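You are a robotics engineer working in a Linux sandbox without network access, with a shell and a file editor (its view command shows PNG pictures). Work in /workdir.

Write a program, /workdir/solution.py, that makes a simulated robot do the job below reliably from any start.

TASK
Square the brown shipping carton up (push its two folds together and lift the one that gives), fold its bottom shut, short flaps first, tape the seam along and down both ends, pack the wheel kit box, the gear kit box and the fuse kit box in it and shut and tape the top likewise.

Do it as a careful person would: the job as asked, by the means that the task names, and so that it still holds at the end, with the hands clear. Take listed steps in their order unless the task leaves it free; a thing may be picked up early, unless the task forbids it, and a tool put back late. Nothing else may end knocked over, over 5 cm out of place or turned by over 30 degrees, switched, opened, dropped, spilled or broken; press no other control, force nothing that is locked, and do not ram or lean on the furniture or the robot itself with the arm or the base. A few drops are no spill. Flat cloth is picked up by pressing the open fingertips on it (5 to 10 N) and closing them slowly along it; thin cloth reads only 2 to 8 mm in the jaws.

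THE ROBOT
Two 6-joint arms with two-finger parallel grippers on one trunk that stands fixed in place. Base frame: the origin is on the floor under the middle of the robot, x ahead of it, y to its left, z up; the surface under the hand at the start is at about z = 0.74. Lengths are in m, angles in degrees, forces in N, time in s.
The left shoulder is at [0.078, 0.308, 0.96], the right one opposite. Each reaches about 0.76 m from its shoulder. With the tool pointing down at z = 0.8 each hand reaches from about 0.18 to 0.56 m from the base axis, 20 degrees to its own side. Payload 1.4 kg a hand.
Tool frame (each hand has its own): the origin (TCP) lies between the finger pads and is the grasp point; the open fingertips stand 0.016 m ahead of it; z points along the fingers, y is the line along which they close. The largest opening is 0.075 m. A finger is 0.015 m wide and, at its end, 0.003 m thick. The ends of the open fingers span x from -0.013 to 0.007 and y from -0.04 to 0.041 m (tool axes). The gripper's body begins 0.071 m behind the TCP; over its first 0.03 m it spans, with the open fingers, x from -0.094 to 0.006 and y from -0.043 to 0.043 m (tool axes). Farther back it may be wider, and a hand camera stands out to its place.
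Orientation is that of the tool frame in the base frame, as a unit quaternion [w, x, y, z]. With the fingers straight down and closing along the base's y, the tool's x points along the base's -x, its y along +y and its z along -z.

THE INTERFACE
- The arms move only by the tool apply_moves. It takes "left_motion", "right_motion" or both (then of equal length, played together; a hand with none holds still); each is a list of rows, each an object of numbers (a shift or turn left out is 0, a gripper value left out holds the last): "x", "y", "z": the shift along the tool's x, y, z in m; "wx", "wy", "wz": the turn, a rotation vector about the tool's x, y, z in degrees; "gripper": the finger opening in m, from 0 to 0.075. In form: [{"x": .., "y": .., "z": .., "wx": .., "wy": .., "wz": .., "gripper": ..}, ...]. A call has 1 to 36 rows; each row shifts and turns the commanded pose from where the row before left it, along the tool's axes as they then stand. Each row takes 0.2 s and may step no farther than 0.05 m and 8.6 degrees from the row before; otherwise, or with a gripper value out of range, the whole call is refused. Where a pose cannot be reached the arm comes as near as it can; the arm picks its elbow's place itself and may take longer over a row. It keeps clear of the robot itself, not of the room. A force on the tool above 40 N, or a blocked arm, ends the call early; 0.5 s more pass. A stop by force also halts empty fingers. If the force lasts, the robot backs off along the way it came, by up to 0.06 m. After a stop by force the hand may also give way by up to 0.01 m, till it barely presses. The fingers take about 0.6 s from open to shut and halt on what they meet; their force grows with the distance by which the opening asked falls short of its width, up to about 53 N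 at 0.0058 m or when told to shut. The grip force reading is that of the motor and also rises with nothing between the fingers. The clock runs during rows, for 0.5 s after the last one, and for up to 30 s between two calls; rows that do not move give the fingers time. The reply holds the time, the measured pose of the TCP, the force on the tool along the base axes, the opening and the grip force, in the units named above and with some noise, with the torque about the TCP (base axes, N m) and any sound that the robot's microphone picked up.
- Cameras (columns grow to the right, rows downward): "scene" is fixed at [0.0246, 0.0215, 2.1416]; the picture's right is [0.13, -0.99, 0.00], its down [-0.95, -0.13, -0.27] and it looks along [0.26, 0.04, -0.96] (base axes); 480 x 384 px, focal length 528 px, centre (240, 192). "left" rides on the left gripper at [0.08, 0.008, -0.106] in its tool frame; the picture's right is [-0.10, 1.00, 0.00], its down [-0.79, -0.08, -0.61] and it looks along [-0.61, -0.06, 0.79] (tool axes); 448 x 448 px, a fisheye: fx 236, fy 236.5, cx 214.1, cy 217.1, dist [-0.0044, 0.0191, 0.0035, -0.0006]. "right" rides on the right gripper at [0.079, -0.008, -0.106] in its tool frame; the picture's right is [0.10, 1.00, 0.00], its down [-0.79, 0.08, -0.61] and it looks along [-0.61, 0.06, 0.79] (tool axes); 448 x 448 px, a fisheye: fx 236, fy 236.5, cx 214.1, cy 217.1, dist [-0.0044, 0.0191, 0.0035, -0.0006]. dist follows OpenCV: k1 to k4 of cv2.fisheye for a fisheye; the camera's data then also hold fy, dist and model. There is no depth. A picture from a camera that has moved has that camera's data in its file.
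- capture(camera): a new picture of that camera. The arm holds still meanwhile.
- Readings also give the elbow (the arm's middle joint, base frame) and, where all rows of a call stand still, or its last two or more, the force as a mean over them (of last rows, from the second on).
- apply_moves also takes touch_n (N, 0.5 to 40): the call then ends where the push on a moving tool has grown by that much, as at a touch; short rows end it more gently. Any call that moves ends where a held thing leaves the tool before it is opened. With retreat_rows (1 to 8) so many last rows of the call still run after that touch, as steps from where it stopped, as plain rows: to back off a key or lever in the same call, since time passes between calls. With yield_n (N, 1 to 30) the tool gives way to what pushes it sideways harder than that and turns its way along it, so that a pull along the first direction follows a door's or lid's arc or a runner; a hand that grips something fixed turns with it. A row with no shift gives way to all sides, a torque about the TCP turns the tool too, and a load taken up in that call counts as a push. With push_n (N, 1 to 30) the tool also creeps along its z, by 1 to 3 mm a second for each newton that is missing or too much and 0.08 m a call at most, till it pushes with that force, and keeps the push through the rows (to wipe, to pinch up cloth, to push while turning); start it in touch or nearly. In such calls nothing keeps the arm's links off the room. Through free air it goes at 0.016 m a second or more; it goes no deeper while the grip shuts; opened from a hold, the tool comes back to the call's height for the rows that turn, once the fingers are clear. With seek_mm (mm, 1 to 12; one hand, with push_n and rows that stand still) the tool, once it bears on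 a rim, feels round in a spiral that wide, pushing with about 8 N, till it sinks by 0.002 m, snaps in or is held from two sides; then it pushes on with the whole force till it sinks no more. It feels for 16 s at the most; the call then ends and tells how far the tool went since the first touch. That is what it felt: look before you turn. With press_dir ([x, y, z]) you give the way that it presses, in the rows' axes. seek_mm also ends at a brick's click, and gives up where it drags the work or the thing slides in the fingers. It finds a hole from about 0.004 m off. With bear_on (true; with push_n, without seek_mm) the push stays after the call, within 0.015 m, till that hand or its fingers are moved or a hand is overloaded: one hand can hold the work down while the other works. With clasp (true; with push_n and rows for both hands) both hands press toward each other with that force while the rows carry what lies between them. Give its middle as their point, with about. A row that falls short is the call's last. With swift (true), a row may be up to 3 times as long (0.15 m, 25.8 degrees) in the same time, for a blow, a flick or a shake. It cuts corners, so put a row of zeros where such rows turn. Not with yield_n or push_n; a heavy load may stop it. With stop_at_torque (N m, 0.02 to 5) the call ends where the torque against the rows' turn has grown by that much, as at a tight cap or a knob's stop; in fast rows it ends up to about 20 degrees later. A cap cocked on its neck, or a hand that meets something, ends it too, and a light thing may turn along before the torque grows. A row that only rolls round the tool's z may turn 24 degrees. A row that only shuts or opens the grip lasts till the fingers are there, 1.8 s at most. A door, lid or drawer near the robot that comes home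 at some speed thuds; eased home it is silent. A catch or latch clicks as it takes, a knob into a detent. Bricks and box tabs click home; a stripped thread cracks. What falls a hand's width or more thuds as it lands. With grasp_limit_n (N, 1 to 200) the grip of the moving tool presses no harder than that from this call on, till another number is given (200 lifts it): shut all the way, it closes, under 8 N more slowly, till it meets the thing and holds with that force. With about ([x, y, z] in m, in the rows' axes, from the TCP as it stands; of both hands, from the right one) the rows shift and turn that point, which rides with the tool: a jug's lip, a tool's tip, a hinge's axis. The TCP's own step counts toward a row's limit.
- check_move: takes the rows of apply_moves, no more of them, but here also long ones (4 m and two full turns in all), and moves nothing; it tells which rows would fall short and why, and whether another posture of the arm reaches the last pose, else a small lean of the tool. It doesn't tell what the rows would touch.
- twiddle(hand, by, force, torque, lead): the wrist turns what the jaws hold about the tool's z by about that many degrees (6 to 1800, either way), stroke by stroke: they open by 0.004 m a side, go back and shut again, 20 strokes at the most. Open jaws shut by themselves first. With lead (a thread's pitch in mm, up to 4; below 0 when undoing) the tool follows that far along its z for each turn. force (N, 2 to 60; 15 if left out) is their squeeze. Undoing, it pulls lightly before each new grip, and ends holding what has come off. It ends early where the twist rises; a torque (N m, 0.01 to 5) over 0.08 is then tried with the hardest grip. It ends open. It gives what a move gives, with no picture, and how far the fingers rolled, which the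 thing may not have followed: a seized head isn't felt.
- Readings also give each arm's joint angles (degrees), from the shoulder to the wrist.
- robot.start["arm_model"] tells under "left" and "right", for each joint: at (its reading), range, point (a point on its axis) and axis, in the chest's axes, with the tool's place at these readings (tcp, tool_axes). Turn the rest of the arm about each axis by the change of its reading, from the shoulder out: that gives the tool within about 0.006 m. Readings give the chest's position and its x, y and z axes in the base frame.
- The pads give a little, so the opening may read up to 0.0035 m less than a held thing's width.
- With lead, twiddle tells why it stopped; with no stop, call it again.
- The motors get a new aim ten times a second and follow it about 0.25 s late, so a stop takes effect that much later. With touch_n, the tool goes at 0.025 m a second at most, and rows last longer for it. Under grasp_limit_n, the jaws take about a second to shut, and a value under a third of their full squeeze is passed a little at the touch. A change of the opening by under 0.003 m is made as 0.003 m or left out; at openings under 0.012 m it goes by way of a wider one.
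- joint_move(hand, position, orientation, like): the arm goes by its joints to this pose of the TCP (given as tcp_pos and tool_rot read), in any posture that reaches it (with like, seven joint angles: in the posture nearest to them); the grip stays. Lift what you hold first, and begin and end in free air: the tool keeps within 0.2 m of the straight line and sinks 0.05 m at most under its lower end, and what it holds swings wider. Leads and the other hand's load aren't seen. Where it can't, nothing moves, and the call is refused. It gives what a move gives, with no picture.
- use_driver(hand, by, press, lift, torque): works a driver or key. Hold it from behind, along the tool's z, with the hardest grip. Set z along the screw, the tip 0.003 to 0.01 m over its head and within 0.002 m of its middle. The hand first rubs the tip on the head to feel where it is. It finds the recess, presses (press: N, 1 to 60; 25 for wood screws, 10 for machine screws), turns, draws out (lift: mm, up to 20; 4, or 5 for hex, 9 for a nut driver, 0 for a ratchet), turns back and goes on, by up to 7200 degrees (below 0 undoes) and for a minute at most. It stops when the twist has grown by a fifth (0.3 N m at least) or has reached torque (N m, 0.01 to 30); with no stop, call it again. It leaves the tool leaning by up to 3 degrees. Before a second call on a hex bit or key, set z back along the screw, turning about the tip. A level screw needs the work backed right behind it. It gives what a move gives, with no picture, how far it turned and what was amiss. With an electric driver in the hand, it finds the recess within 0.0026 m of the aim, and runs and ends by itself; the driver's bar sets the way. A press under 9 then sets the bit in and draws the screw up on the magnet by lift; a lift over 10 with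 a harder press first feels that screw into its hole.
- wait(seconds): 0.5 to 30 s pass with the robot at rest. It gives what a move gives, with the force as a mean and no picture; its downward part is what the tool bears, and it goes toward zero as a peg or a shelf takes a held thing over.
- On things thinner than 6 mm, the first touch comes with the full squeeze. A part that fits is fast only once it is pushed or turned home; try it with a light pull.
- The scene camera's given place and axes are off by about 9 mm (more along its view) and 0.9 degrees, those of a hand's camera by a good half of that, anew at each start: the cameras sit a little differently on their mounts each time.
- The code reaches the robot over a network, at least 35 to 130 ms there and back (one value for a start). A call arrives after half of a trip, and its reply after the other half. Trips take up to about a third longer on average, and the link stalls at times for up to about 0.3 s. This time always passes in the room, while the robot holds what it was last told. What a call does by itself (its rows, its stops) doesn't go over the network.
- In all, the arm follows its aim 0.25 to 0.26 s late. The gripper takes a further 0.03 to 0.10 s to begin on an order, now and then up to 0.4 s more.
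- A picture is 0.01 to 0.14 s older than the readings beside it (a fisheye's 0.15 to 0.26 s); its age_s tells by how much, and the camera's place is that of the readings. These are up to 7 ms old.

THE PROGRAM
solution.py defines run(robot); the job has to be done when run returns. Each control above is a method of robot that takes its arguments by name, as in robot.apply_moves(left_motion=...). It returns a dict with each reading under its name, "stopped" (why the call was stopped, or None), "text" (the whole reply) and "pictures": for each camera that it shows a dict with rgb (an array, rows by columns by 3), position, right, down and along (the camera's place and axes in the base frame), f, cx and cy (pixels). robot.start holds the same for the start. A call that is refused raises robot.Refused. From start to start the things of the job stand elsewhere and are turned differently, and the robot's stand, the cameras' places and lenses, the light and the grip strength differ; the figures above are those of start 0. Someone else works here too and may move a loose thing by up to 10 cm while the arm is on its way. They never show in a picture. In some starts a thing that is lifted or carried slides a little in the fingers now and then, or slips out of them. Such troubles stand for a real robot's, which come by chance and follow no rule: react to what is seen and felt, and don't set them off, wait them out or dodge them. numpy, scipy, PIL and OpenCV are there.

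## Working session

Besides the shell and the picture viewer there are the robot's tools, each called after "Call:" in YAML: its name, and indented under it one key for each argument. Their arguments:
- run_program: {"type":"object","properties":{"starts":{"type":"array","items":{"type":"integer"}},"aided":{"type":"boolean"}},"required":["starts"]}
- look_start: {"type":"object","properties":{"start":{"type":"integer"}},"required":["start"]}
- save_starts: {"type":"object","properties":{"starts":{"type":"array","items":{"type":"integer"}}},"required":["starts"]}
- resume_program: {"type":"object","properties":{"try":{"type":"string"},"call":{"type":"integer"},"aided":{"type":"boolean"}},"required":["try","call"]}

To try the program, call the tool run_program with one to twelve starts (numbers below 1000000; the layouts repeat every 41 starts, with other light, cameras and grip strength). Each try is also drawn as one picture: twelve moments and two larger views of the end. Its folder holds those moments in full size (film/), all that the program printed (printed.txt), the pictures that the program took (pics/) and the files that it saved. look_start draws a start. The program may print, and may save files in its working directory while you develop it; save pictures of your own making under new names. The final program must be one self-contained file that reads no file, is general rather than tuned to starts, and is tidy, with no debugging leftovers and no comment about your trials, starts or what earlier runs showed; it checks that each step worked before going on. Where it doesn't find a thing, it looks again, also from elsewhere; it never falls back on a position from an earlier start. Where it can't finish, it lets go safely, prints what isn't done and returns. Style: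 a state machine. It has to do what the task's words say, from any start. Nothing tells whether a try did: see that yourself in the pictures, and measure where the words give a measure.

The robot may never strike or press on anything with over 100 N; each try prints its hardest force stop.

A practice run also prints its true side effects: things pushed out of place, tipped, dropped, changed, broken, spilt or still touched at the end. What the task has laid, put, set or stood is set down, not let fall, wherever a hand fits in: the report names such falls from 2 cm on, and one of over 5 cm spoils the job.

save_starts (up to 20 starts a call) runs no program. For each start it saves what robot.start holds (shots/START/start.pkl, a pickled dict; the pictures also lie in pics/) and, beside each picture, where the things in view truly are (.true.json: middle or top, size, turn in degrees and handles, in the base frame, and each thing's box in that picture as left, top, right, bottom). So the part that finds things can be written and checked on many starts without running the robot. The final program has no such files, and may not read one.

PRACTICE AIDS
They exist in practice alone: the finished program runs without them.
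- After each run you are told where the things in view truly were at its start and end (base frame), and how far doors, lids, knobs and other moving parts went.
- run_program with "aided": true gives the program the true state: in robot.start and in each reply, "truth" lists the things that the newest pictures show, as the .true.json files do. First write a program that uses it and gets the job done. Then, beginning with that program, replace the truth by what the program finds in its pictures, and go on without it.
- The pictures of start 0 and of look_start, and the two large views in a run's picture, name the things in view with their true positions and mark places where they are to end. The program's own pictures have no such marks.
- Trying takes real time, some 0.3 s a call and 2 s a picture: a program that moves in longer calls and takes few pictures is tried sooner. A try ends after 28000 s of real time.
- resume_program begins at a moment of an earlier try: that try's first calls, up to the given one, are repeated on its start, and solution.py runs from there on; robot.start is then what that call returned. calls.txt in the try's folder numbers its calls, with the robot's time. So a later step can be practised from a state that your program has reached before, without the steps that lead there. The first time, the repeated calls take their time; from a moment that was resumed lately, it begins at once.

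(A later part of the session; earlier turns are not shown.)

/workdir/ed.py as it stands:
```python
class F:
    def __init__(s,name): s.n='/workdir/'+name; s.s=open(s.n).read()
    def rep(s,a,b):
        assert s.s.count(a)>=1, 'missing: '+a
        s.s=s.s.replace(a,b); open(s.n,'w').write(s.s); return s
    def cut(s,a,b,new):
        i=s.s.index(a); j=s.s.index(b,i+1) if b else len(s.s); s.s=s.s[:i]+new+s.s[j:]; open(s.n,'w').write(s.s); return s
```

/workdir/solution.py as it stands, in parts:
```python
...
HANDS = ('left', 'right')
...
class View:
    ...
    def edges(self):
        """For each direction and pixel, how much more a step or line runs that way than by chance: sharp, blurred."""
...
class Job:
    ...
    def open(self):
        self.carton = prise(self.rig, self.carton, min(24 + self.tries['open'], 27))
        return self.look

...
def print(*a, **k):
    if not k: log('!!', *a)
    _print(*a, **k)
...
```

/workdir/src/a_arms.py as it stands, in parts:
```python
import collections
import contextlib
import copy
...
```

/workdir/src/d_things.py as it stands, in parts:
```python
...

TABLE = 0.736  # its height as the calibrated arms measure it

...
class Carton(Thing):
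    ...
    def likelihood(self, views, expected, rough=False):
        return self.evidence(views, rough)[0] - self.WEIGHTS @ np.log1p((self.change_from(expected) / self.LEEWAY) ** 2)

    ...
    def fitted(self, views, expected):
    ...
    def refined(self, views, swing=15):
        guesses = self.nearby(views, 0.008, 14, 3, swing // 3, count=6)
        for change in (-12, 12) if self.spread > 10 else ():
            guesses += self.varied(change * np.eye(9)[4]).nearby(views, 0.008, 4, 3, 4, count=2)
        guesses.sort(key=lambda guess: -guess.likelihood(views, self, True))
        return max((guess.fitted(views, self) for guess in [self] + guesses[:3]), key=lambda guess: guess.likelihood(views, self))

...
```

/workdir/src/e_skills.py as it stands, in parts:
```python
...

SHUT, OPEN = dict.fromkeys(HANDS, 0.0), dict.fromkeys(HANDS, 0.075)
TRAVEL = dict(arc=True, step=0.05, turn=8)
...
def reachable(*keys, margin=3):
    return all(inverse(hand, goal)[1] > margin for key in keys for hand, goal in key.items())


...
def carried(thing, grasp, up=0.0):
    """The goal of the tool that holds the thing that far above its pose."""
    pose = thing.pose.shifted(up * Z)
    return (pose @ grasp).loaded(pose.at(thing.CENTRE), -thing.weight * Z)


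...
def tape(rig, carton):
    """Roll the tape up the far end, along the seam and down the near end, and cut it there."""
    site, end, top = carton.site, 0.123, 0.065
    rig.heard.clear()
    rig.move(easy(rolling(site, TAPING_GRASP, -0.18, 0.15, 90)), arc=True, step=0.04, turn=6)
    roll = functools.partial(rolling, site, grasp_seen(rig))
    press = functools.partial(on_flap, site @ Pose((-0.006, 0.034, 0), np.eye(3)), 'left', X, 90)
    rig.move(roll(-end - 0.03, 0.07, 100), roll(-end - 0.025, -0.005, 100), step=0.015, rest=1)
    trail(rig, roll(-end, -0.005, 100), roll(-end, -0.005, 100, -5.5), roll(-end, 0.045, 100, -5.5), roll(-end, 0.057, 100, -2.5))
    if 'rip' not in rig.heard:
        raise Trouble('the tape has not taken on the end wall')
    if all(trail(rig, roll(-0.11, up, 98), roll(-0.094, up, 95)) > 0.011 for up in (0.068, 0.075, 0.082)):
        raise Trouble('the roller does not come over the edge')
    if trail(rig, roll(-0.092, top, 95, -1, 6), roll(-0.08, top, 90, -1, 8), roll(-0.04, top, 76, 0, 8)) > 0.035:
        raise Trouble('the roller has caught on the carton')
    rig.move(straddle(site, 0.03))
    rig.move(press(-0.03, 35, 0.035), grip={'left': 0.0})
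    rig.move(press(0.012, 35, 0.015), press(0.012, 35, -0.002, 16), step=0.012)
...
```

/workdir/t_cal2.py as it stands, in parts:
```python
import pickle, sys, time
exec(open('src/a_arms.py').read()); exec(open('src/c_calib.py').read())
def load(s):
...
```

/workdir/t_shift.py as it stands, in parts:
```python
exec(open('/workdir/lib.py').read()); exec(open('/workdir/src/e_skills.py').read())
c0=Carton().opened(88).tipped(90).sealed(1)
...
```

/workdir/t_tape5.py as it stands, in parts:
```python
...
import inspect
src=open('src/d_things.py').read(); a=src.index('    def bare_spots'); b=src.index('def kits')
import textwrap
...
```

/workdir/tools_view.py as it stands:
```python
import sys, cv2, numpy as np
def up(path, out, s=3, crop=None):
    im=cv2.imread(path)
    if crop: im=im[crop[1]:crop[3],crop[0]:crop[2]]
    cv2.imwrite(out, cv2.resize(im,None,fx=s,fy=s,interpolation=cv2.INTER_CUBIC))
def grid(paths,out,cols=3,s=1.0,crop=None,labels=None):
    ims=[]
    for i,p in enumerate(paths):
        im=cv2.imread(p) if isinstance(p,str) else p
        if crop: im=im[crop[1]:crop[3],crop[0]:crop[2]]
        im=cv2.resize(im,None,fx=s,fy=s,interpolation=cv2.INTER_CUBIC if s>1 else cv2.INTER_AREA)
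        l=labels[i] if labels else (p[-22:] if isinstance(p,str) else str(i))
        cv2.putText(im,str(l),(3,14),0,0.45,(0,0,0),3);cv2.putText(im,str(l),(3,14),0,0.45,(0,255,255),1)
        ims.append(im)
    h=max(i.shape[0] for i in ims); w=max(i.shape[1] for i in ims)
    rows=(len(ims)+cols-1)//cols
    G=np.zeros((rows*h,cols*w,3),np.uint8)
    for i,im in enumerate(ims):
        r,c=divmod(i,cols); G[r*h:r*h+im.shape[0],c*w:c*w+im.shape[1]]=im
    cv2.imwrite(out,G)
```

```bash
cd /workdir && export OMP_NUM_THREADS=1; cat > e1.py <<'E'
from ed import F
F('src/d_things.py').rep("TABLE = 0.736  # its height as the calibrated arms measure it","TABLE = 0.736  # its height in the arms' own measure")
f=F('src/a_arms.py')
if not f.s.startswith('"""'):
    f.rep('import collections\n','''"""Square a shipping carton up, shut and tape its bottom, pack three kit boxes in it, and shut and tape its top.

The hand cameras calibrate the arms and find the things by their edges. A state machine (Job) looks at the carton
after every step and picks the next one by what it sees, so a step that did not work is done again.
"""
import collections
''')
E
python3 e1.py; cat src/?_*.py > solution.py; python3 -m pyflakes solution.py 2>&1 | head; awk 'length>128{print FILENAME": "FNR": "length}' solution.py; wc solution.py; python3 - <<'E'
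import ast,re,collections
s=open('/workdir/solution.py').read(); t=ast.parse(s)
words=collections.Counter(re.findall(r'[A-Za-z_]\w*',s))
for n in ast.walk(t):
    if isinstance(n,(ast.FunctionDef,ast.ClassDef)) and words[n.name]<2: print('unused def',n.name)
    if isinstance(n,ast.FunctionDef):
        st={x.id for x in ast.walk(n) if isinstance(x,ast.Name) and isinstance(x.ctx,ast.Store)}|{a.arg for a in n.args.args}
        ld={x.id for x in ast.walk(n) if isinstance(x,ast.Name) and isinstance(x.ctx,ast.Load)}
        u=st-ld-{'_','self'}
        if u: print(n.name,u)
for n in t.body:
    if isinstance(n,ast.Assign):
        for x in ast.walk(n.targets[0]):
            if isinstance(x,ast.Name) and words[x.id]<2: print('unused',x.id)
E
sed -n 1,5p runs/071_start64/calls.txt | cut -c1-150; sed -n '190,200p' runs/071_start64/calls.txt | cut -c1-100
```

```text
python3.13: No module named pyflakes
solution.py: 837: 130
solution.py: 1222: 131
solution.py: 1258: 130
 1629  9645 79703 solution.py
unused def __matmul__
likeness {'views'}
nearby {'layer'}
unused OPEN
1 4.6 s apply_moves
2 4.7 s capture
3 4.7 s capture
4 9.6 s apply_moves
5 9.6 s capture
190 439.6 s apply_moves
191 440.6 s apply_moves
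192 445.8 s apply_moves
193 451.0 s apply_moves
194 451.0 s capture
195 451.1 s capture
196 457.1 s apply_moves
197 457.1 s capture
198 459.5 s apply_moves
199 459.6 s capture
200 465.2 s apply_moves
```

```bash
cd /workdir && export OMP_NUM_THREADS=1; cat > e1.py <<'E'
from ed import F
F('src/e_skills.py').rep("SHUT, OPEN = dict.fromkeys(HANDS, 0.0), dict.fromkeys(HANDS, 0.075)","SHUT = dict.fromkeys(HANDS, 0.0)").rep("roll(-end, 0.045, 100, -5.5), roll(-end, 0.057, 100, -2.5))","roll(-end, 0.045, 100, -5.5),\n          roll(-end, 0.057, 100, -2.5))")
F('src/d_things.py').rep('''        return max((guess.fitted(views, self) for guess in [self] + guesses[:3]), key=lambda guess: guess.likelihood(views, self))''','''        fits = (guess.fitted(views, self) for guess in [self] + guesses[:3])
        return max(fits, key=lambda fit: fit.likelihood(views, self))''')
E
python3 e1.py; cat src/?_*.py > solution.py; awk 'length>128{print FNR": "$0}' solution.py; cat > check.py <<'E'
"""check.py RUN: the two inspection pictures of every inspection of unaided runs"""
import sys,glob,cv2,numpy as np
from tools_view import grid
out=[];lab=[]
for d in sorted(glob.glob('runs/%s*'%sys.argv[1])):
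    P=[p for p in sorted(glob.glob(d+'/pics/*.png'),key=lambda p:int(p.split('/')[-1].split('_')[0])) if not p.split('/')[-1].startswith('000')]
    C=[l.split()[-1] for l in open(d+'/calls.txt')]; idx=[i for i,c in enumerate(C) if c=='capture']; assert len(idx)==len(P),(d,len(idx),len(P))
    for k in range(2,len(P)-1):
        if 'left' in P[k] and 'right' in P[k+1] and idx[k+1]-idx[k]==2 and idx[k-1]-idx[k-2]==1:
            a,b=(cv2.imread(p)[c[0]:c[1],c[2]:c[3]][::-1,::-1] for p,c in zip(P[k:k+2],((15,185,135,325),(15,185,135,325))))
            out.append(np.hstack([a,b])); lab.append('%s #%d'%(d.split('start')[1],idx[k]))
grid(out,'v/a.png',4,s=float(sys.argv[2]) if len(sys.argv)>2 else 1.0,labels=lab)
E
python3 -c "exec(open('solution.py').read())"; sed -n '/^def grid/,$p' tools_view.py | head -14
```

```text
1223:     return next((g for g in grasps if reachable(*({'right': carried(at, g, 0.012)} for at in (gun, after)), margin=8)), grasps[-1])
def grid(paths,out,cols=3,s=1.0,crop=None,labels=None):
    ims=[]
    for i,p in enumerate(paths):
        im=cv2.imread(p) if isinstance(p,str) else p
        if crop: im=im[crop[1]:crop[3],crop[0]:crop[2]]
        im=cv2.resize(im,None,fx=s,fy=s,interpolation=cv2.INTER_CUBIC if s>1 else cv2.INTER_AREA)
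        l=labels[i] if labels else (p[-22:] if isinstance(p,str) else str(i))
        cv2.putText(im,str(l),(3,14),0,0.45,(0,0,0),3);cv2.putText(im,str(l),(3,14),0,0.45,(0,255,255),1)
        ims.append(im)
    h=max(i.shape[0] for i in ims); w=max(i.shape[1] for i in ims)
    rows=(len(ims)+cols-1)//cols
    G=np.zeros((rows*h,cols*w,3),np.uint8)
    for i,im in enumerate(ims):
        r,c=divmod(i,cols); G[r*h:r*h+im.shape[0],c*w:c*w+im.shape[1]]=im
```

```bash
cd /workdir && export OMP_NUM_THREADS=1; python3 - <<'E'
from ed import F
F('src/e_skills.py').rep('''    return next((g for g in grasps if reachable(*({'right': carried(at, g, 0.012)} for at in (gun, after)), margin=8)), grasps[-1])''','''    easy_ones = (g for g in grasps if reachable(*({'right': carried(at, g, 0.012)} for at in (gun, after)), margin=8))
    return next(easy_ones, grasps[-1])''')
E
cat src/?_*.py > solution.py; python3 -c "exec(open('solution.py').read())"; mkdir -p finals; cp solution.py finals/v1.py; grep -nE "open\(|import os|pickle|log\(" solution.py | grep -v "def open\|np.log"
```

```text
(no output)
```

Call:
run_program:
  starts: [123,126,138,141,145,147,149,150,152,153,154,157]

```text
start 123: the program ran to its end; ended at 1127 s after 500 calls; force stops 0; side effects: none; picture: runs/076_start123/film.png
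truly, at the start (base frame, m): brown shipping carton middle [0.444, -0.206, 0.742], turned -105.0 degrees; wheel kit box middle [0.425, 0.135, 0.765], turned -90.0 degrees; brown shipping carton inside top [0.401, -0.195, 0.818], turned -105.0 degrees; gear kit box middle [0.517, 0.135, 0.768], turned -90.0 degrees; fuse kit box middle [0.337, 0.135, 0.762], turned -90.0 degrees; oak board middle [0.35, 0.39, 0.865], turned -90.0 degrees; brown shipping carton back bottom flap middle [0.32, -0.328, 0.751], turned to 0.0 degrees (shut 90.0, open 0.0); battery lead middle [0.444, 0.573, 0.854], turned -90.0 degrees; brown shipping carton right bottom flap middle [0.315, -0.363, 0.744], turned to -0.0 degrees (shut 90.0, open 0.0); brown shipping carton back wall middle [0.406, -0.351, 0.751], turned to 178.0 degrees (shut 90.0, open 0.0); sanding block middle [0.51, 0.35, 0.865], turned -90.0 degrees; battery lead middle [0.48, 0.573, 0.854], turned -90.0 degrees; brown shipping carton front bottom flap middle [0.359, -0.183, 0.742], turned to 0.0 degrees (shut 90.0, open 0.0); brown shipping carton left bottom flap middle [0.371, -0.15, 0.748], turned to 0.0 degrees (shut 90.0, open 0.0); brown shipping carton left wall middle [0.453, -0.172, 0.748], turned to 2.0 degrees (shut 90.0, open 0.0); brown shipping carton back top flap middle [0.492, -0.374, 0.751], turned to 0.0 degrees (shut 90.0, open 0.0)
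truly, at the end (base frame, m): brown shipping carton middle [0.497, -0.094, 0.792], turned -48.0 degrees; brown shipping carton left top flap middle [0.392, -0.09, 0.839], turned to 90.1 degrees (shut 90.0, open 0.0); brown shipping carton back top flap middle [0.412, -0.172, 0.843], turned to 90.3 degrees (shut 90.0, open 0.0); brown shipping carton front top flap middle [0.469, -0.119, 0.843], turned to 90.3 degrees (shut 90.0, open 0.0); brown shipping carton left wall middle [0.366, -0.062, 0.792], turned to 89.2 degrees (shut 90.0, open 0.0); brown shipping carton right top flap middle [0.489, -0.201, 0.839], turned to 90.0 degrees (shut 90.0, open 0.0); brown shipping carton back wall middle [0.384, -0.197, 0.792], turned to 90.8 degrees (shut 90.0, open 0.0); brown shipping carton right wall middle [0.515, -0.23, 0.792], turned to 89.2 degrees (shut 90.0, open 0.0); order board middle [0.425, 0.135, 0.744], turned -90.0 degrees; carton leaflet middle [0.698, -0.027, 0.873], turned -87.0 degrees; sanding block middle [0.51, 0.35, 0.865], turned -90.0 degrees; oak board middle [0.35, 0.39, 0.865], turned -90.0 degrees
truly, parts that move: brown shipping carton back bottom flap turns from 90 (shut) to 0 (open) degrees: 0 at the start, -2.7 to 90.6 on the way, 90 at the end; brown shipping carton right bottom flap turns from 90 (shut) to 0 (open) degrees: -0 at the start, -0 to 162.8 on the way, 89.7 at the end; brown shipping carton back wall turns from 90 (shut) to 0 (open) degrees: 178 at the start, 45 to 178 on the way, 90.8 at the end; brown shipping carton front bottom flap turns from 90 (shut) to 0 (open) degrees: 0 at the start, -2 to 90.5 on the way, 90 at the end; brown shipping carton left bottom flap turns from 90 (shut) to 0 (open) degrees: 0 at the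 start, 0 to 162.9 on the way, 89.7 at the end; brown shipping carton left wall turns from 90 (shut) to 0 (open) degrees: 2 at the start, 2 to 135 on the way, 89.2 at the end; brown shipping carton back top flap turns from 90 (shut) to 0 (open) degrees: 0 at the start, -1.8 to 90.3 on the way, 90.3 at the end; brown shipping carton front top flap turns from 90 (shut) to 0 (open) degrees: 0 at the start, -0.4 to 90.3 on the way, 90.3 at the end
pack: stopped in row 5 (right hand): the held thing left the tool; the commanded pose is now the measured one

start 126: the program ran to its end; ended at 1191 s after 530 calls; force stops 0; side effects: none; picture: runs/076_start126/film.png
truly, at the start (base frame, m): brown shipping carton middle [0.446, -0.193, 0.742], turned -76.0 degrees; wheel kit box middle [0.475, 0.185, 0.765], turned -90.0 degrees; brown shipping carton inside top [0.402, -0.204, 0.818], turned -76.0 degrees; gear kit box middle [0.567, 0.185, 0.768], turned -90.0 degrees; fuse kit box middle [0.387, 0.185, 0.762], turned -90.0 degrees; oak board middle [0.4, 0.44, 0.865], turned -90.0 degrees; brown shipping carton left bottom flap middle [0.355, -0.179, 0.748], turned to 0.0 degrees (shut 90.0, open 0.0); brown shipping carton front bottom flap middle [0.359, -0.214, 0.742], turned to 0.0 degrees (shut 90.0, open 0.0); brown shipping carton left wall middle [0.438, -0.159, 0.748], turned to 2.0 degrees (shut 90.0, open 0.0); brown shipping carton back bottom flap middle [0.395, -0.36, 0.751], turned to 0.0 degrees (shut 90.0, open 0.0); brown shipping carton back wall middle [0.481, -0.339, 0.751], turned to 178.0 degrees (shut 90.0, open 0.0); sanding block middle [0.56, 0.4, 0.865], turned -90.0 degrees; battery lead middle [0.494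, 0.623, 0.854], turned -90.0 degrees; brown shipping carton left top flap middle [0.52, -0.139, 0.748], turned to 0.0 degrees (shut 90.0, open 0.0); brown shipping carton front top flap middle [0.532, -0.172, 0.742], turned to 0.0 degrees (shut 90.0, open 0.0); battery lead middle [0.53, 0.623, 0.854], turned -90.0 degrees
truly, at the end (base frame, m): brown shipping carton middle [0.495, -0.102, 0.792], turned -52.0 degrees; brown shipping carton left top flap middle [0.39, -0.092, 0.839], turned to 90.0 degrees (shut 90.0, open 0.0); brown shipping carton back top flap middle [0.405, -0.175, 0.843], turned to 90.3 degrees (shut 90.0, open 0.0); brown shipping carton front top flap middle [0.465, -0.126, 0.843], turned to 90.3 degrees (shut 90.0, open 0.0); brown shipping carton left wall middle [0.366, -0.062, 0.792], turned to 89.3 degrees (shut 90.0, open 0.0); brown shipping carton right top flap middle [0.48, -0.209, 0.839], turned to 90.0 degrees (shut 90.0, open 0.0); brown shipping carton back wall middle [0.375, -0.198, 0.792], turned to 90.7 degrees (shut 90.0, open 0.0); brown shipping carton right wall middle [0.504, -0.239, 0.792], turned to 89.3 degrees (shut 90.0, open 0.0); order board middle [0.475, 0.185, 0.744], turned -90.0 degrees; carton leaflet middle [0.752, 0.002, 0.873], turned -94.0 degrees
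truly, parts that move: brown shipping carton left bottom flap turns from 90 (shut) to 0 (open) degrees: 0 at the start, 0 to 163.6 on the way, 89.7 at the end; brown shipping carton front bottom flap turns from 90 (shut) to 0 (open) degrees: 0 at the start, -0.7 to 90.5 on the way, 90 at the end; brown shipping carton left wall turns from 90 (shut) to 0 (open) degrees: 2 at the start, 2 to 135 on the way, 89.3 at the end; brown shipping carton back bottom flap turns from 90 (shut) to 0 (open) degrees: 0 at the start, -2 to 90.5 on the way, 90 at the end; brown shipping carton back wall turns from 90 (shut) to 0 (open) degrees: 178 at the start, 45 to 178 on the way, 90.7 at the end; brown shipping carton left top flap turns from 90 (shut) to 0 (open) degrees: 0 at the start, 0 to 146.2 on the way, 90 at the end; brown shipping carton front top flap turns from 90 (shut) to 0 (open) degrees: 0 at the start, -1.5 to 90.3 on the way, 90.3 at the end; brown shipping carton back top flap turns from 90 (shut) to 0 (open) degrees: 0 at the start, -1.7 to 90.3 on the way, 90.3 at the end
pack: the wheel kit box is no longer where it was

start 138: the program ran to its end; ended at 1152 s after 513 calls; force stops 0; side effects: none; picture: runs/076_start138/film.png
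truly, at the start (base frame, m): brown shipping carton middle [0.525, -0.11, 0.742], turned -90.0 degrees; wheel kit box middle [0.525, 0.235, 0.765], turned -90.0 degrees; brown shipping carton inside top [0.48, -0.11, 0.818], turned -90.0 degrees; gear kit box middle [0.617, 0.235, 0.768], turned -90.0 degrees; fuse kit box middle [0.437, 0.235, 0.762], turned -90.0 degrees; oak board middle [0.45, 0.49, 0.865], turned -90.0 degrees; brown shipping carton left bottom flap middle [0.44, -0.075, 0.748], turned to 0.0 degrees (shut 90.0, open 0.0); brown shipping carton front bottom flap middle [0.436, -0.11, 0.742], turned to 0.0 degrees (shut 90.0, open 0.0); battery lead middle [0.544, 0.673, 0.854], turned -90.0 degrees; brown shipping carton back bottom flap middle [0.436, -0.26, 0.751], turned to 0.0 degrees (shut 90.0, open 0.0); brown shipping carton left wall middle [0.525, -0.075, 0.748], turned to 2.0 degrees (shut 90.0, open 0.0); battery lead middle [0.58, 0.673, 0.854], turned -90.0 degrees; sanding block middle [0.61, 0.45, 0.865], turned -90.0 degrees; brown shipping carton back wall middle [0.525, -0.26, 0.751], turned to 178.0 degrees (shut 90.0, open 0.0); brown shipping carton left top flap middle [0.61, -0.075, 0.748], turned to 0.0 degrees (shut 90.0, open 0.0); brown shipping carton front top flap middle [0.614, -0.11, 0.742], turned to 0.0 degrees (shut 90.0, open 0.0)
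truly, at the end (base frame, m): brown shipping carton middle [0.497, -0.089, 0.792], turned -48.0 degrees; brown shipping carton left top flap middle [0.391, -0.086, 0.839], turned to 90.2 degrees (shut 90.0, open 0.0); brown shipping carton back top flap middle [0.411, -0.167, 0.843], turned to 90.3 degrees (shut 90.0, open 0.0); brown shipping carton front top flap middle [0.468, -0.115, 0.843], turned to 90.3 degrees (shut 90.0, open 0.0); brown shipping carton left wall middle [0.365, -0.057, 0.792], turned to 89.3 degrees (shut 90.0, open 0.0); brown shipping carton right top flap middle [0.488, -0.196, 0.839], turned to 90.0 degrees (shut 90.0, open 0.0); brown shipping carton back wall middle [0.383, -0.193, 0.792], turned to 90.7 degrees (shut 90.0, open 0.0); brown shipping carton right wall middle [0.514, -0.225, 0.792], turned to 89.3 degrees (shut 90.0, open 0.0); order board middle [0.525, 0.235, 0.744], turned -90.0 degrees; red tape gun middle [0.518, -0.479, 0.769], turned 6.0 degrees
truly, parts that move: brown shipping carton left bottom flap turns from 90 (shut) to 0 (open) degrees: 0 at the start, 0 to 162.7 on the way, 89.7 at the end; brown shipping carton front bottom flap turns from 90 (shut) to 0 (open) degrees: 0 at the start, -0.2 to 90.5 on the way, 90 at the end; brown shipping carton back bottom flap turns from 90 (shut) to 0 (open) degrees: 0 at the start, -3.4 to 90.6 on the way, 90 at the end; brown shipping carton left wall turns from 90 (shut) to 0 (open) degrees: 2 at the start, 2 to 135 on the way, 89.3 at the end; brown shipping carton back wall turns from 90 (shut) to 0 (open) degrees: 178 at the start, 45 to 178 on the way, 90.7 at the end; brown shipping carton left top flap turns from 90 (shut) to 0 (open) degrees: 0 at the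 start, -0.2 to 146.2 on the way, 90.2 at the end; brown shipping carton front top flap turns from 90 (shut) to 0 (open) degrees: 0 at the start, -1 to 90.3 on the way, 90.3 at the end; brown shipping carton back top flap turns from 90 (shut) to 0 (open) degrees: 0 at the start, -2.2 to 90.3 on the way, 90.3 at the end
pack: the gear kit box is no longer where it was

start 141: the program ran to its end; ended at 1176 s after 511 calls; force stops 0; side effects: none; picture: runs/076_start141/film.png
truly, at the start (base frame, m): brown shipping carton middle [0.523, -0.147, 0.742], turned -87.0 degrees; wheel kit box middle [0.525, 0.185, 0.765], turned -90.0 degrees; brown shipping carton inside top [0.479, -0.15, 0.818], turned -87.0 degrees; gear kit box middle [0.617, 0.185, 0.768], turned -90.0 degrees; fuse kit box middle [0.437, 0.185, 0.762], turned -90.0 degrees; oak board middle [0.45, 0.44, 0.865], turned -90.0 degrees; brown shipping carton front bottom flap middle [0.435, -0.152, 0.742], turned to 0.0 degrees (shut 90.0, open 0.0); brown shipping carton left bottom flap middle [0.437, -0.117, 0.748], turned to 0.0 degrees (shut 90.0, open 0.0); battery lead middle [0.544, 0.623, 0.854], turned -90.0 degrees; brown shipping carton back bottom flap middle [0.443, -0.302, 0.751], turned to 0.0 degrees (shut 90.0, open 0.0); brown shipping carton left wall middle [0.521, -0.112, 0.748], turned to 2.0 degrees (shut 90.0, open 0.0); battery lead middle [0.58, 0.623, 0.854], turned -90.0 degrees; brown shipping carton back wall middle [0.532, -0.297, 0.751], turned to 178.0 degrees (shut 90.0, open 0.0); sanding block middle [0.61, 0.4, 0.865], turned -90.0 degrees; brown shipping carton left top flap middle [0.606, -0.107, 0.748], turned to 0.0 degrees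 (shut 90.0, open 0.0); brown shipping carton front top flap middle [0.612, -0.142, 0.742], turned to 0.0 degrees (shut 90.0, open 0.0)
truly, at the end (base frame, m): brown shipping carton middle [0.5, -0.088, 0.792], turned -48.0 degrees; brown shipping carton left top flap middle [0.394, -0.085, 0.839], turned to 90.1 degrees (shut 90.0, open 0.0); brown shipping carton back top flap middle [0.415, -0.166, 0.843], turned to 90.3 degrees (shut 90.0, open 0.0); brown shipping carton front top flap middle [0.472, -0.113, 0.843], turned to 90.3 degrees (shut 90.0, open 0.0); brown shipping carton left wall middle [0.369, -0.057, 0.792], turned to 89.3 degrees (shut 90.0, open 0.0); brown shipping carton right top flap middle [0.493, -0.195, 0.839], turned to 90.0 degrees (shut 90.0, open 0.0); brown shipping carton back wall middle [0.387, -0.192, 0.792], turned to 90.7 degrees (shut 90.0, open 0.0); brown shipping carton right wall middle [0.518, -0.223, 0.792], turned to 89.3 degrees (shut 90.0, open 0.0); order board middle [0.525, 0.185, 0.744], turned -90.0 degrees
truly, parts that move: brown shipping carton front bottom flap turns from 90 (shut) to 0 (open) degrees: 0 at the start, -0.3 to 90.5 on the way, 90 at the end; brown shipping carton left bottom flap turns from 90 (shut) to 0 (open) degrees: 0 at the start, 0 to 162.6 on the way, 89.7 at the end; brown shipping carton back bottom flap turns from 90 (shut) to 0 (open) degrees: 0 at the start, -4 to 90.5 on the way, 90 at the end; brown shipping carton left wall turns from 90 (shut) to 0 (open) degrees: 2 at the start, 2 to 135 on the way, 89.3 at the end; brown shipping carton back wall turns from 90 (shut) to 0 (open) degrees: 178 at the start, 45 to 178 on the way, 90.7 at the end; brown shipping carton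 left top flap turns from 90 (shut) to 0 (open) degrees: 0 at the start, 0 to 146.3 on the way, 90.1 at the end; brown shipping carton front top flap turns from 90 (shut) to 0 (open) degrees: 0 at the start, -0.7 to 90.3 on the way, 90.3 at the end; brown shipping carton back top flap turns from 90 (shut) to 0 (open) degrees: 0 at the start, -2 to 90.3 on the way, 90.3 at the end

start 145: the program ran to its end; ended at 1327 s after 540 calls; force stops 0; side effects: none; picture: runs/076_start145/film.png
truly, at the start (base frame, m): brown shipping carton middle [0.397, -0.137, 0.742], turned -76.0 degrees; wheel kit box middle [0.425, 0.235, 0.765], turned -90.0 degrees; brown shipping carton inside top [0.354, -0.147, 0.818], turned -76.0 degrees; gear kit box middle [0.517, 0.235, 0.768], turned -90.0 degrees; fuse kit box middle [0.337, 0.235, 0.762], turned -90.0 degrees; brown shipping carton left bottom flap middle [0.306, -0.123, 0.748], turned to 0.0 degrees (shut 90.0, open 0.0); brown shipping carton front bottom flap middle [0.311, -0.158, 0.742], turned to 0.0 degrees (shut 90.0, open 0.0); brown shipping carton left wall middle [0.389, -0.103, 0.748], turned to 2.0 degrees (shut 90.0, open 0.0); order board middle [0.425, 0.235, 0.744], turned -90.0 degrees; brown shipping carton left top flap middle [0.471, -0.083, 0.748], turned to 0.0 degrees (shut 90.0, open 0.0); brown shipping carton front top flap middle [0.483, -0.116, 0.742], turned to 0.0 degrees (shut 90.0, open 0.0); brown shipping carton back bottom flap middle [0.346, -0.303, 0.751], turned to 0.0 degrees (shut 90.0, open 0.0); brown shipping carton back wall middle [0.432, -0.282, 0.751], turned to 178.0 degrees (shut 90.0, open 0.0); oak board middle [0.35, 0.49, 0.865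], turned -90.0 degrees; sanding block middle [0.51, 0.45, 0.865], turned -90.0 degrees; brown shipping carton back top flap middle [0.519, -0.261, 0.751], turned to 0.0 degrees (shut 90.0, open 0.0)
truly, at the end (base frame, m): brown shipping carton middle [0.504, -0.106, 0.792], turned -50.0 degrees; brown shipping carton left top flap middle [0.398, -0.099, 0.839], turned to 90.1 degrees (shut 90.0, open 0.0); brown shipping carton back top flap middle [0.416, -0.181, 0.843], turned to 90.3 degrees (shut 90.0, open 0.0); brown shipping carton front top flap middle [0.474, -0.13, 0.843], turned to 90.3 degrees (shut 90.0, open 0.0); brown shipping carton left wall middle [0.373, -0.07, 0.792], turned to 89.2 degrees (shut 90.0, open 0.0); brown shipping carton right top flap middle [0.492, -0.212, 0.839], turned to 90.0 degrees (shut 90.0, open 0.0); brown shipping carton back wall middle [0.387, -0.206, 0.792], turned to 90.8 degrees (shut 90.0, open 0.0); brown shipping carton right wall middle [0.517, -0.241, 0.792], turned to 89.2 degrees (shut 90.0, open 0.0); carton leaflet middle [0.695, 0.044, 0.873], turned -90.0 degrees; red tape gun middle [0.406, -0.473, 0.769], turned 6.0 degrees; order board middle [0.425, 0.235, 0.744], turned -90.0 degrees
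truly, parts that move: brown shipping carton left bottom flap turns from 90 (shut) to 0 (open) degrees: 0 at the start, 0 to 163.2 on the way, 89.7 at the end; brown shipping carton front bottom flap turns from 90 (shut) to 0 (open) degrees: 0 at the start, -0.2 to 90.5 on the way, 90 at the end; brown shipping carton left wall turns from 90 (shut) to 0 (open) degrees: 2 at the start, 2 to 135 on the way, 89.2 at the end; brown shipping carton left top flap turns from 90 (shut) to 0 (open) degrees: 0 at the start, 0 to 146.2 on the way, 90.1 at the end; brown shipping carton front top flap turns from 90 (shut) to 0 (open) degrees: 0 at the start, -0.9 to 90.3 on the way, 90.3 at the end; brown shipping carton back bottom flap turns from 90 (shut) to 0 (open) degrees: 0 at the start, 0 to 90.5 on the way, 90 at the end; brown shipping carton back wall turns from 90 (shut) to 0 (open) degrees: 178 at the start, 45 to 178 on the way, 90.8 at the end; brown shipping carton back top flap turns from 90 (shut) to 0 (open) degrees: 0 at the start, -1.5 to 90.3 on the way, 90.3 at the end
pack: stopped in row 7 (left hand): the held thing left the tool; the commanded pose is now the measured one
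pack: stopped in row 8 (left hand): the held thing left the tool; the commanded pose is now the measured one

start 147: the program ran to its end; ended at 1258 s after 560 calls; force stops 0; side effects: none; picture: runs/076_start147/film.png
truly, at the start (base frame, m): brown shipping carton middle [0.527, -0.215, 0.742], turned -96.0 degrees; wheel kit box middle [0.525, 0.135, 0.765], turned -90.0 degrees; brown shipping carton inside top [0.483, -0.21, 0.818], turned -96.0 degrees; gear kit box middle [0.617, 0.135, 0.768], turned -90.0 degrees; fuse kit box middle [0.437, 0.135, 0.762], turned -90.0 degrees; oak board middle [0.45, 0.39, 0.865], turned -90.0 degrees; battery lead middle [0.544, 0.573, 0.854], turned -90.0 degrees; battery lead middle [0.58, 0.573, 0.854], turned -90.0 degrees; brown shipping carton front bottom flap middle [0.439, -0.205, 0.742], turned to 0.0 degrees (shut 90.0, open 0.0); brown shipping carton left bottom flap middle [0.446, -0.171, 0.748], turned to 0.0 degrees (shut 90.0, open 0.0); sanding block middle [0.61, 0.35, 0.865], turned -90.0 degrees; brown shipping carton back bottom flap middle [0.422, -0.354, 0.751], turned to 0.0 degrees (shut 90.0, open 0.0); brown shipping carton left wall middle [0.531, -0.18, 0.748], turned to 2.0 degrees (shut 90.0, open 0.0); brown shipping carton back wall middle [0.511, -0.364, 0.751], turned to 178.0 degrees (shut 90.0, open 0.0); brown shipping carton left top flap middle [0.615, -0.189, 0.748], turned to 0.0 degrees (shut 90.0, open 0.0); brown shipping carton front top flap middle [0.615, -0.225, 0.742], turned to 0.0 degrees (shut 90.0, open 0.0)
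truly, at the end (base frame, m): brown shipping carton middle [0.508, -0.107, 0.792], turned -51.0 degrees; brown shipping carton left top flap middle [0.403, -0.099, 0.839], turned to 90.0 degrees (shut 90.0, open 0.0); brown shipping carton back top flap middle [0.42, -0.181, 0.843], turned to 90.3 degrees (shut 90.0, open 0.0); brown shipping carton front top flap middle [0.478, -0.131, 0.843], turned to 90.3 degrees (shut 90.0, open 0.0); brown shipping carton left wall middle [0.378, -0.07, 0.792], turned to 89.2 degrees (shut 90.0, open 0.0); brown shipping carton right top flap middle [0.495, -0.213, 0.839], turned to 90.0 degrees (shut 90.0, open 0.0); brown shipping carton back wall middle [0.39, -0.205, 0.792], turned to 90.8 degrees (shut 90.0, open 0.0); brown shipping carton right wall middle [0.52, -0.243, 0.792], turned to 89.2 degrees (shut 90.0, open 0.0); order board middle [0.525, 0.135, 0.744], turned -90.0 degrees
truly, parts that move: brown shipping carton front bottom flap turns from 90 (shut) to 0 (open) degrees: 0 at the start, -0.9 to 90.6 on the way, 90 at the end; brown shipping carton left bottom flap turns from 90 (shut) to 0 (open) degrees: 0 at the start, 0 to 163 on the way, 89.7 at the end; brown shipping carton back bottom flap turns from 90 (shut) to 0 (open) degrees: 0 at the start, -4.2 to 90.5 on the way, 90 at the end; brown shipping carton left wall turns from 90 (shut) to 0 (open) degrees: 2 at the start, 2 to 135 on the way, 89.2 at the end; brown shipping carton back wall turns from 90 (shut) to 0 (open) degrees: 178 at the start, 45 to 178 on the way, 90.8 at the end; brown shipping carton left top flap turns from 90 (shut) to 0 (open) degrees: 0 at the start, 0 to 146.3 on the way, 90 at the end; brown shipping carton front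 top flap turns from 90 (shut) to 0 (open) degrees: 0 at the start, -0.4 to 90.3 on the way, 90.3 at the end; brown shipping carton back top flap turns from 90 (shut) to 0 (open) degrees: 0 at the start, -2.8 to 90.3 on the way, 90.3 at the end
tape: stopped in row 8 (right hand): the held thing left the tool; the commanded pose is now the measured one
pack: something is in the way of the gear kit box

start 149: the program ran to its end; ended at 1055 s after 446 calls; force stops 0; side effects: none; picture: runs/076_start149/film.png
truly, at the start (base frame, m): brown shipping carton middle [0.49, -0.225, 0.742], turned -76.0 degrees; wheel kit box middle [0.475, 0.135, 0.765], turned -90.0 degrees; brown shipping carton inside top [0.446, -0.236, 0.818], turned -76.0 degrees; gear kit box middle [0.567, 0.135, 0.768], turned -90.0 degrees; fuse kit box middle [0.387, 0.135, 0.762], turned -90.0 degrees; oak board middle [0.4, 0.39, 0.865], turned -90.0 degrees; battery lead middle [0.494, 0.573, 0.854], turned -90.0 degrees; brown shipping carton left bottom flap middle [0.399, -0.212, 0.748], turned to 0.0 degrees (shut 90.0, open 0.0); battery lead middle [0.53, 0.573, 0.854], turned -90.0 degrees; sanding block middle [0.56, 0.35, 0.865], turned -90.0 degrees; brown shipping carton front bottom flap middle [0.403, -0.247, 0.742], turned to 0.0 degrees (shut 90.0, open 0.0); brown shipping carton left wall middle [0.481, -0.191, 0.748], turned to 2.0 degrees (shut 90.0, open 0.0); brown shipping carton back bottom flap middle [0.44, -0.392, 0.751], turned to 0.0 degrees (shut 90.0, open 0.0); brown shipping carton left top flap middle [0.563, -0.17, 0.748], turned to 0.0 degrees (shut 90.0, open 0.0); brown shipping carton front top flap middle [0.576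, -0.204, 0.742], turned to 0.0 degrees (shut 90.0, open 0.0); brown shipping carton back wall middle [0.526, -0.371, 0.751], turned to 178.0 degrees (shut 90.0, open 0.0)
truly, at the end (base frame, m): brown shipping carton middle [0.502, -0.071, 0.792], turned -44.0 degrees; brown shipping carton left top flap middle [0.397, -0.076, 0.839], turned to 90.2 degrees (shut 90.0, open 0.0); brown shipping carton back top flap middle [0.423, -0.156, 0.843], turned to 90.3 degrees (shut 90.0, open 0.0); brown shipping carton front top flap middle [0.476, -0.099, 0.843], turned to 90.3 degrees (shut 90.0, open 0.0); brown shipping carton left wall middle [0.369, -0.05, 0.792], turned to 89.2 degrees (shut 90.0, open 0.0); brown shipping carton right top flap middle [0.502, -0.179, 0.839], turned to 90.0 degrees (shut 90.0, open 0.0); brown shipping carton back wall middle [0.397, -0.183, 0.792], turned to 90.8 degrees (shut 90.0, open 0.0); brown shipping carton right wall middle [0.53, -0.205, 0.792], turned to 89.2 degrees (shut 90.0, open 0.0); order board middle [0.475, 0.135, 0.744], turned -90.0 degrees; carton leaflet middle [0.735, -0.036, 0.873], turned -89.0 degrees; oak board middle [0.4, 0.39, 0.865], turned -90.0 degrees; sanding block middle [0.56, 0.35, 0.865], turned -90.0 degrees
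truly, parts that move: brown shipping carton left bottom flap turns from 90 (shut) to 0 (open) degrees: 0 at the start, 0 to 162.8 on the way, 89.7 at the end; brown shipping carton front bottom flap turns from 90 (shut) to 0 (open) degrees: 0 at the start, -0.5 to 90.6 on the way, 90 at the end; brown shipping carton left wall turns from 90 (shut) to 0 (open) degrees: 2 at the start, 2 to 135 on the way, 89.2 at the end; brown shipping carton back bottom flap turns from 90 (shut) to 0 (open) degrees: 0 at the start, -4.3 to 90.7 on the way, 90 at the end; brown shipping carton left top flap turns from 90 (shut) to 0 (open) degrees: 0 at the start, 0 to 146.3 on the way, 90.2 at the end; brown shipping carton front top flap turns from 90 (shut) to 0 (open) degrees: 0 at the start, -1 to 90.3 on the way, 90.3 at the end; brown shipping carton back wall turns from 90 (shut) to 0 (open) degrees: 178 at the start, 45 to 178 on the way, 90.8 at the end; brown shipping carton back top flap turns from 90 (shut) to 0 (open) degrees: 0 at the start, -2.4 to 90.3 on the way, 90.3 at the end
tape: stopped in row 4 (left hand): the arm was blocked (hand on something outside); the commanded pose is now the measured one

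start 150: the program ran to its end; ended at 1073 s after 579 calls; force stops 0; side effects: none; picture: runs/076_start150/film.png
truly, at the start (base frame, m): brown shipping carton middle [0.396, -0.071, 0.742], turned -87.0 degrees; wheel kit box middle [0.425, 0.285, 0.765], turned -90.0 degrees; brown shipping carton inside top [0.351, -0.073, 0.818], turned -87.0 degrees; gear kit box middle [0.517, 0.285, 0.768], turned -90.0 degrees; fuse kit box middle [0.337, 0.285, 0.762], turned -90.0 degrees; order board middle [0.425, 0.285, 0.744], turned -90.0 degrees; brown shipping carton left bottom flap middle [0.309, -0.04, 0.748], turned to 0.0 degrees (shut 90.0, open 0.0); brown shipping carton front bottom flap middle [0.307, -0.076, 0.742], turned to 0.0 degrees (shut 90.0, open 0.0); sanding block middle [0.51, 0.5, 0.865], turned -90.0 degrees; oak board middle [0.35, 0.54, 0.865], turned -90.0 degrees; brown shipping carton left wall middle [0.394, -0.036, 0.748], turned to 2.0 degrees (shut 90.0, open 0.0); brown shipping carton back bottom flap middle [0.314, -0.225, 0.751], turned to 0.0 degrees (shut 90.0, open 0.0); brown shipping carton back wall middle [0.403, -0.221, 0.751], turned to 178.0 degrees (shut 90.0, open 0.0); brown shipping carton left top flap middle [0.479, -0.032, 0.748], turned to 0.0 degrees (shut 90.0, open 0.0); brown shipping carton front top flap middle [0.484, -0.067, 0.742], turned to 0.0 degrees (shut 90.0, open 0.0); wax tin middle [0.65, 0.49, 0.862], turned -90.0 degrees
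truly, at the end (base frame, m): brown shipping carton middle [0.485, -0.142, 0.792], turned -92.0 degrees; wheel kit box middle [0.321, 0.092, 0.757], turned -90.0 degrees; brown shipping carton inside top [0.408, -0.14, 0.748], turned -92.0 degrees; gear kit box middle [0.517, 0.285, 0.768], turned -90.0 degrees; fuse kit box middle [0.337, 0.285, 0.762], turned -90.0 degrees; brown shipping carton left top flap middle [0.411, -0.031, 0.877], turned to -0.0 degrees (shut 90.0, open 0.0); brown shipping carton right top flap middle [0.405, -0.255, 0.877], turned to 0.0 degrees (shut 90.0, open 0.0); brown shipping carton back top flap middle [0.332, -0.144, 0.881], turned to 1.2 degrees (shut 90.0, open 0.0); brown shipping carton left wall middle [0.411, -0.031, 0.792], turned to 87.4 degrees (shut 90.0, open 0.0); brown shipping carton right wall middle [0.405, -0.255, 0.792], turned to 87.4 degrees (shut 90.0, open 0.0); red tape gun middle [0.414, -0.405, 0.769], turned 8.0 degrees; brown shipping carton front top flap middle [0.485, -0.142, 0.881], turned to -0.9 degrees (shut 90.0, open 0.0); brown shipping carton left bottom flap middle [0.411, -0.069, 0.75], turned to 96.1 degrees (shut 90.0, open 0.0); brown shipping carton back wall middle [0.331, -0.144, 0.792], turned to 92.6 degrees (shut 90.0, open 0.0); order board middle [0.425, 0.285, 0.744], turned -90.0 degrees; brown shipping carton right bottom flap middle [0.404, -0.217, 0.75], turned to 96.2 degrees (shut 90.0, open 0.0)
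truly, parts that move: brown shipping carton left bottom flap turns from 90 (shut) to 0 (open) degrees: 0 at the start, 0 to 162.3 on the way, 96.1 at the end; brown shipping carton front bottom flap turns from 90 (shut) to 0 (open) degrees: 0 at the start, 0 to 90.5 on the way, 90.4 at the end; brown shipping carton left wall turns from 90 (shut) to 0 (open) degrees: 2 at the start, 2 to 135 on the way, 87.4 at the end; brown shipping carton back bottom flap turns from 90 (shut) to 0 (open) degrees: 0 at the start, -1.5 to 90.6 on the way, 90.4 at the end; brown shipping carton back wall turns from 90 (shut) to 0 (open) degrees: 178 at the start, 45 to 178 on the way, 92.6 at the end; brown shipping carton left top flap turns from 90 (shut) to 0 (open) degrees: 0 at the start, 0 to 0 on the way, -0 at the end; brown shipping carton front top flap turns from 90 (shut) to 0 (open) degrees: 0 at the start, -1 to 4.1 on the way, -0.9 at the end; brown shipping carton back top flap turns from 90 (shut) to 0 (open) degrees: 0 at the start, -0.8 to 1.9 on the way, 1.2 at the end
Not done: packing the wheel kit box, packing the gear kit box, packing the fuse kit box, shutting and taping its top

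start 152: the program ran to its end; ended at 1178 s after 513 calls; force stops 0; side effects: none; picture: runs/076_start152/film.png
truly, at the start (base frame, m): brown shipping carton middle [0.471, -0.208, 0.742], turned -94.0 degrees; wheel kit box middle [0.475, 0.135, 0.765], turned -90.0 degrees; brown shipping carton inside top [0.427, -0.205, 0.818], turned -94.0 degrees; gear kit box middle [0.567, 0.135, 0.768], turned -90.0 degrees; fuse kit box middle [0.387, 0.135, 0.762], turned -90.0 degrees; oak board middle [0.4, 0.39, 0.865], turned -90.0 degrees; battery lead middle [0.494, 0.573, 0.854], turned -90.0 degrees; brown shipping carton left bottom flap middle [0.389, -0.168, 0.748], turned to 0.0 degrees (shut 90.0, open 0.0); brown shipping carton front bottom flap middle [0.383, -0.203, 0.742], turned to 0.0 degrees (shut 90.0, open 0.0); brown shipping carton back bottom flap middle [0.373, -0.352, 0.751], turned to 0.0 degrees (shut 90.0, open 0.0); sanding block middle [0.56, 0.35, 0.865], turned -90.0 degrees; battery lead middle [0.53, 0.573, 0.854], turned -90.0 degrees; brown shipping carton left wall middle [0.473, -0.173, 0.748], turned to 2.0 degrees (shut 90.0, open 0.0); brown shipping carton back wall middle [0.462, -0.358, 0.751], turned to 178.0 degrees (shut 90.0, open 0.0); brown shipping carton left top flap middle [0.558, -0.179, 0.748], turned to 0.0 degrees (shut 90.0, open 0.0); brown shipping carton front top flap middle [0.56, -0.214, 0.742], turned to 0.0 degrees (shut 90.0, open 0.0)
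truly, at the end (base frame, m): brown shipping carton middle [0.501, -0.1, 0.792], turned -49.0 degrees; brown shipping carton left top flap middle [0.396, -0.095, 0.839], turned to 90.1 degrees (shut 90.0, open 0.0); brown shipping carton back top flap middle [0.415, -0.177, 0.843], turned to 90.3 degrees (shut 90.0, open 0.0); brown shipping carton front top flap middle [0.473, -0.125, 0.843], turned to 90.3 degrees (shut 90.0, open 0.0); brown shipping carton left wall middle [0.371, -0.067, 0.792], turned to 89.3 degrees (shut 90.0, open 0.0); brown shipping carton right top flap middle [0.492, -0.207, 0.839], turned to 90.0 degrees (shut 90.0, open 0.0); brown shipping carton back wall middle [0.386, -0.202, 0.792], turned to 90.7 degrees (shut 90.0, open 0.0); brown shipping carton right wall middle [0.517, -0.236, 0.792], turned to 89.3 degrees (shut 90.0, open 0.0); order board middle [0.475, 0.135, 0.744], turned -90.0 degrees; carton leaflet middle [0.74, -0.03, 0.873], turned -90.0 degrees
truly, parts that move: brown shipping carton left bottom flap turns from 90 (shut) to 0 (open) degrees: 0 at the start, 0 to 163.2 on the way, 89.7 at the end; brown shipping carton front bottom flap turns from 90 (shut) to 0 (open) degrees: 0 at the start, -1.3 to 90.6 on the way, 90 at the end; brown shipping carton back bottom flap turns from 90 (shut) to 0 (open) degrees: 0 at the start, -5 to 90.5 on the way, 90 at the end; brown shipping carton left wall turns from 90 (shut) to 0 (open) degrees: 2 at the start, 2 to 135 on the way, 89.3 at the end; brown shipping carton back wall turns from 90 (shut) to 0 (open) degrees: 178 at the start, 45 to 178 on the way, 90.7 at the end; brown shipping carton left top flap turns from 90 (shut) to 0 (open) degrees: 0 at the start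, 0 to 146.2 on the way, 90.1 at the end; brown shipping carton front top flap turns from 90 (shut) to 0 (open) degrees: 0 at the start, -1 to 90.3 on the way, 90.3 at the end; brown shipping carton back top flap turns from 90 (shut) to 0 (open) degrees: 0 at the start, -2.4 to 90.3 on the way, 90.3 at the end
pack: the fingers missed the gear kit box

start 153: the program ran to its end; ended at 1162 s after 513 calls; force stops 0; side effects: none; picture: runs/076_start153/film.png
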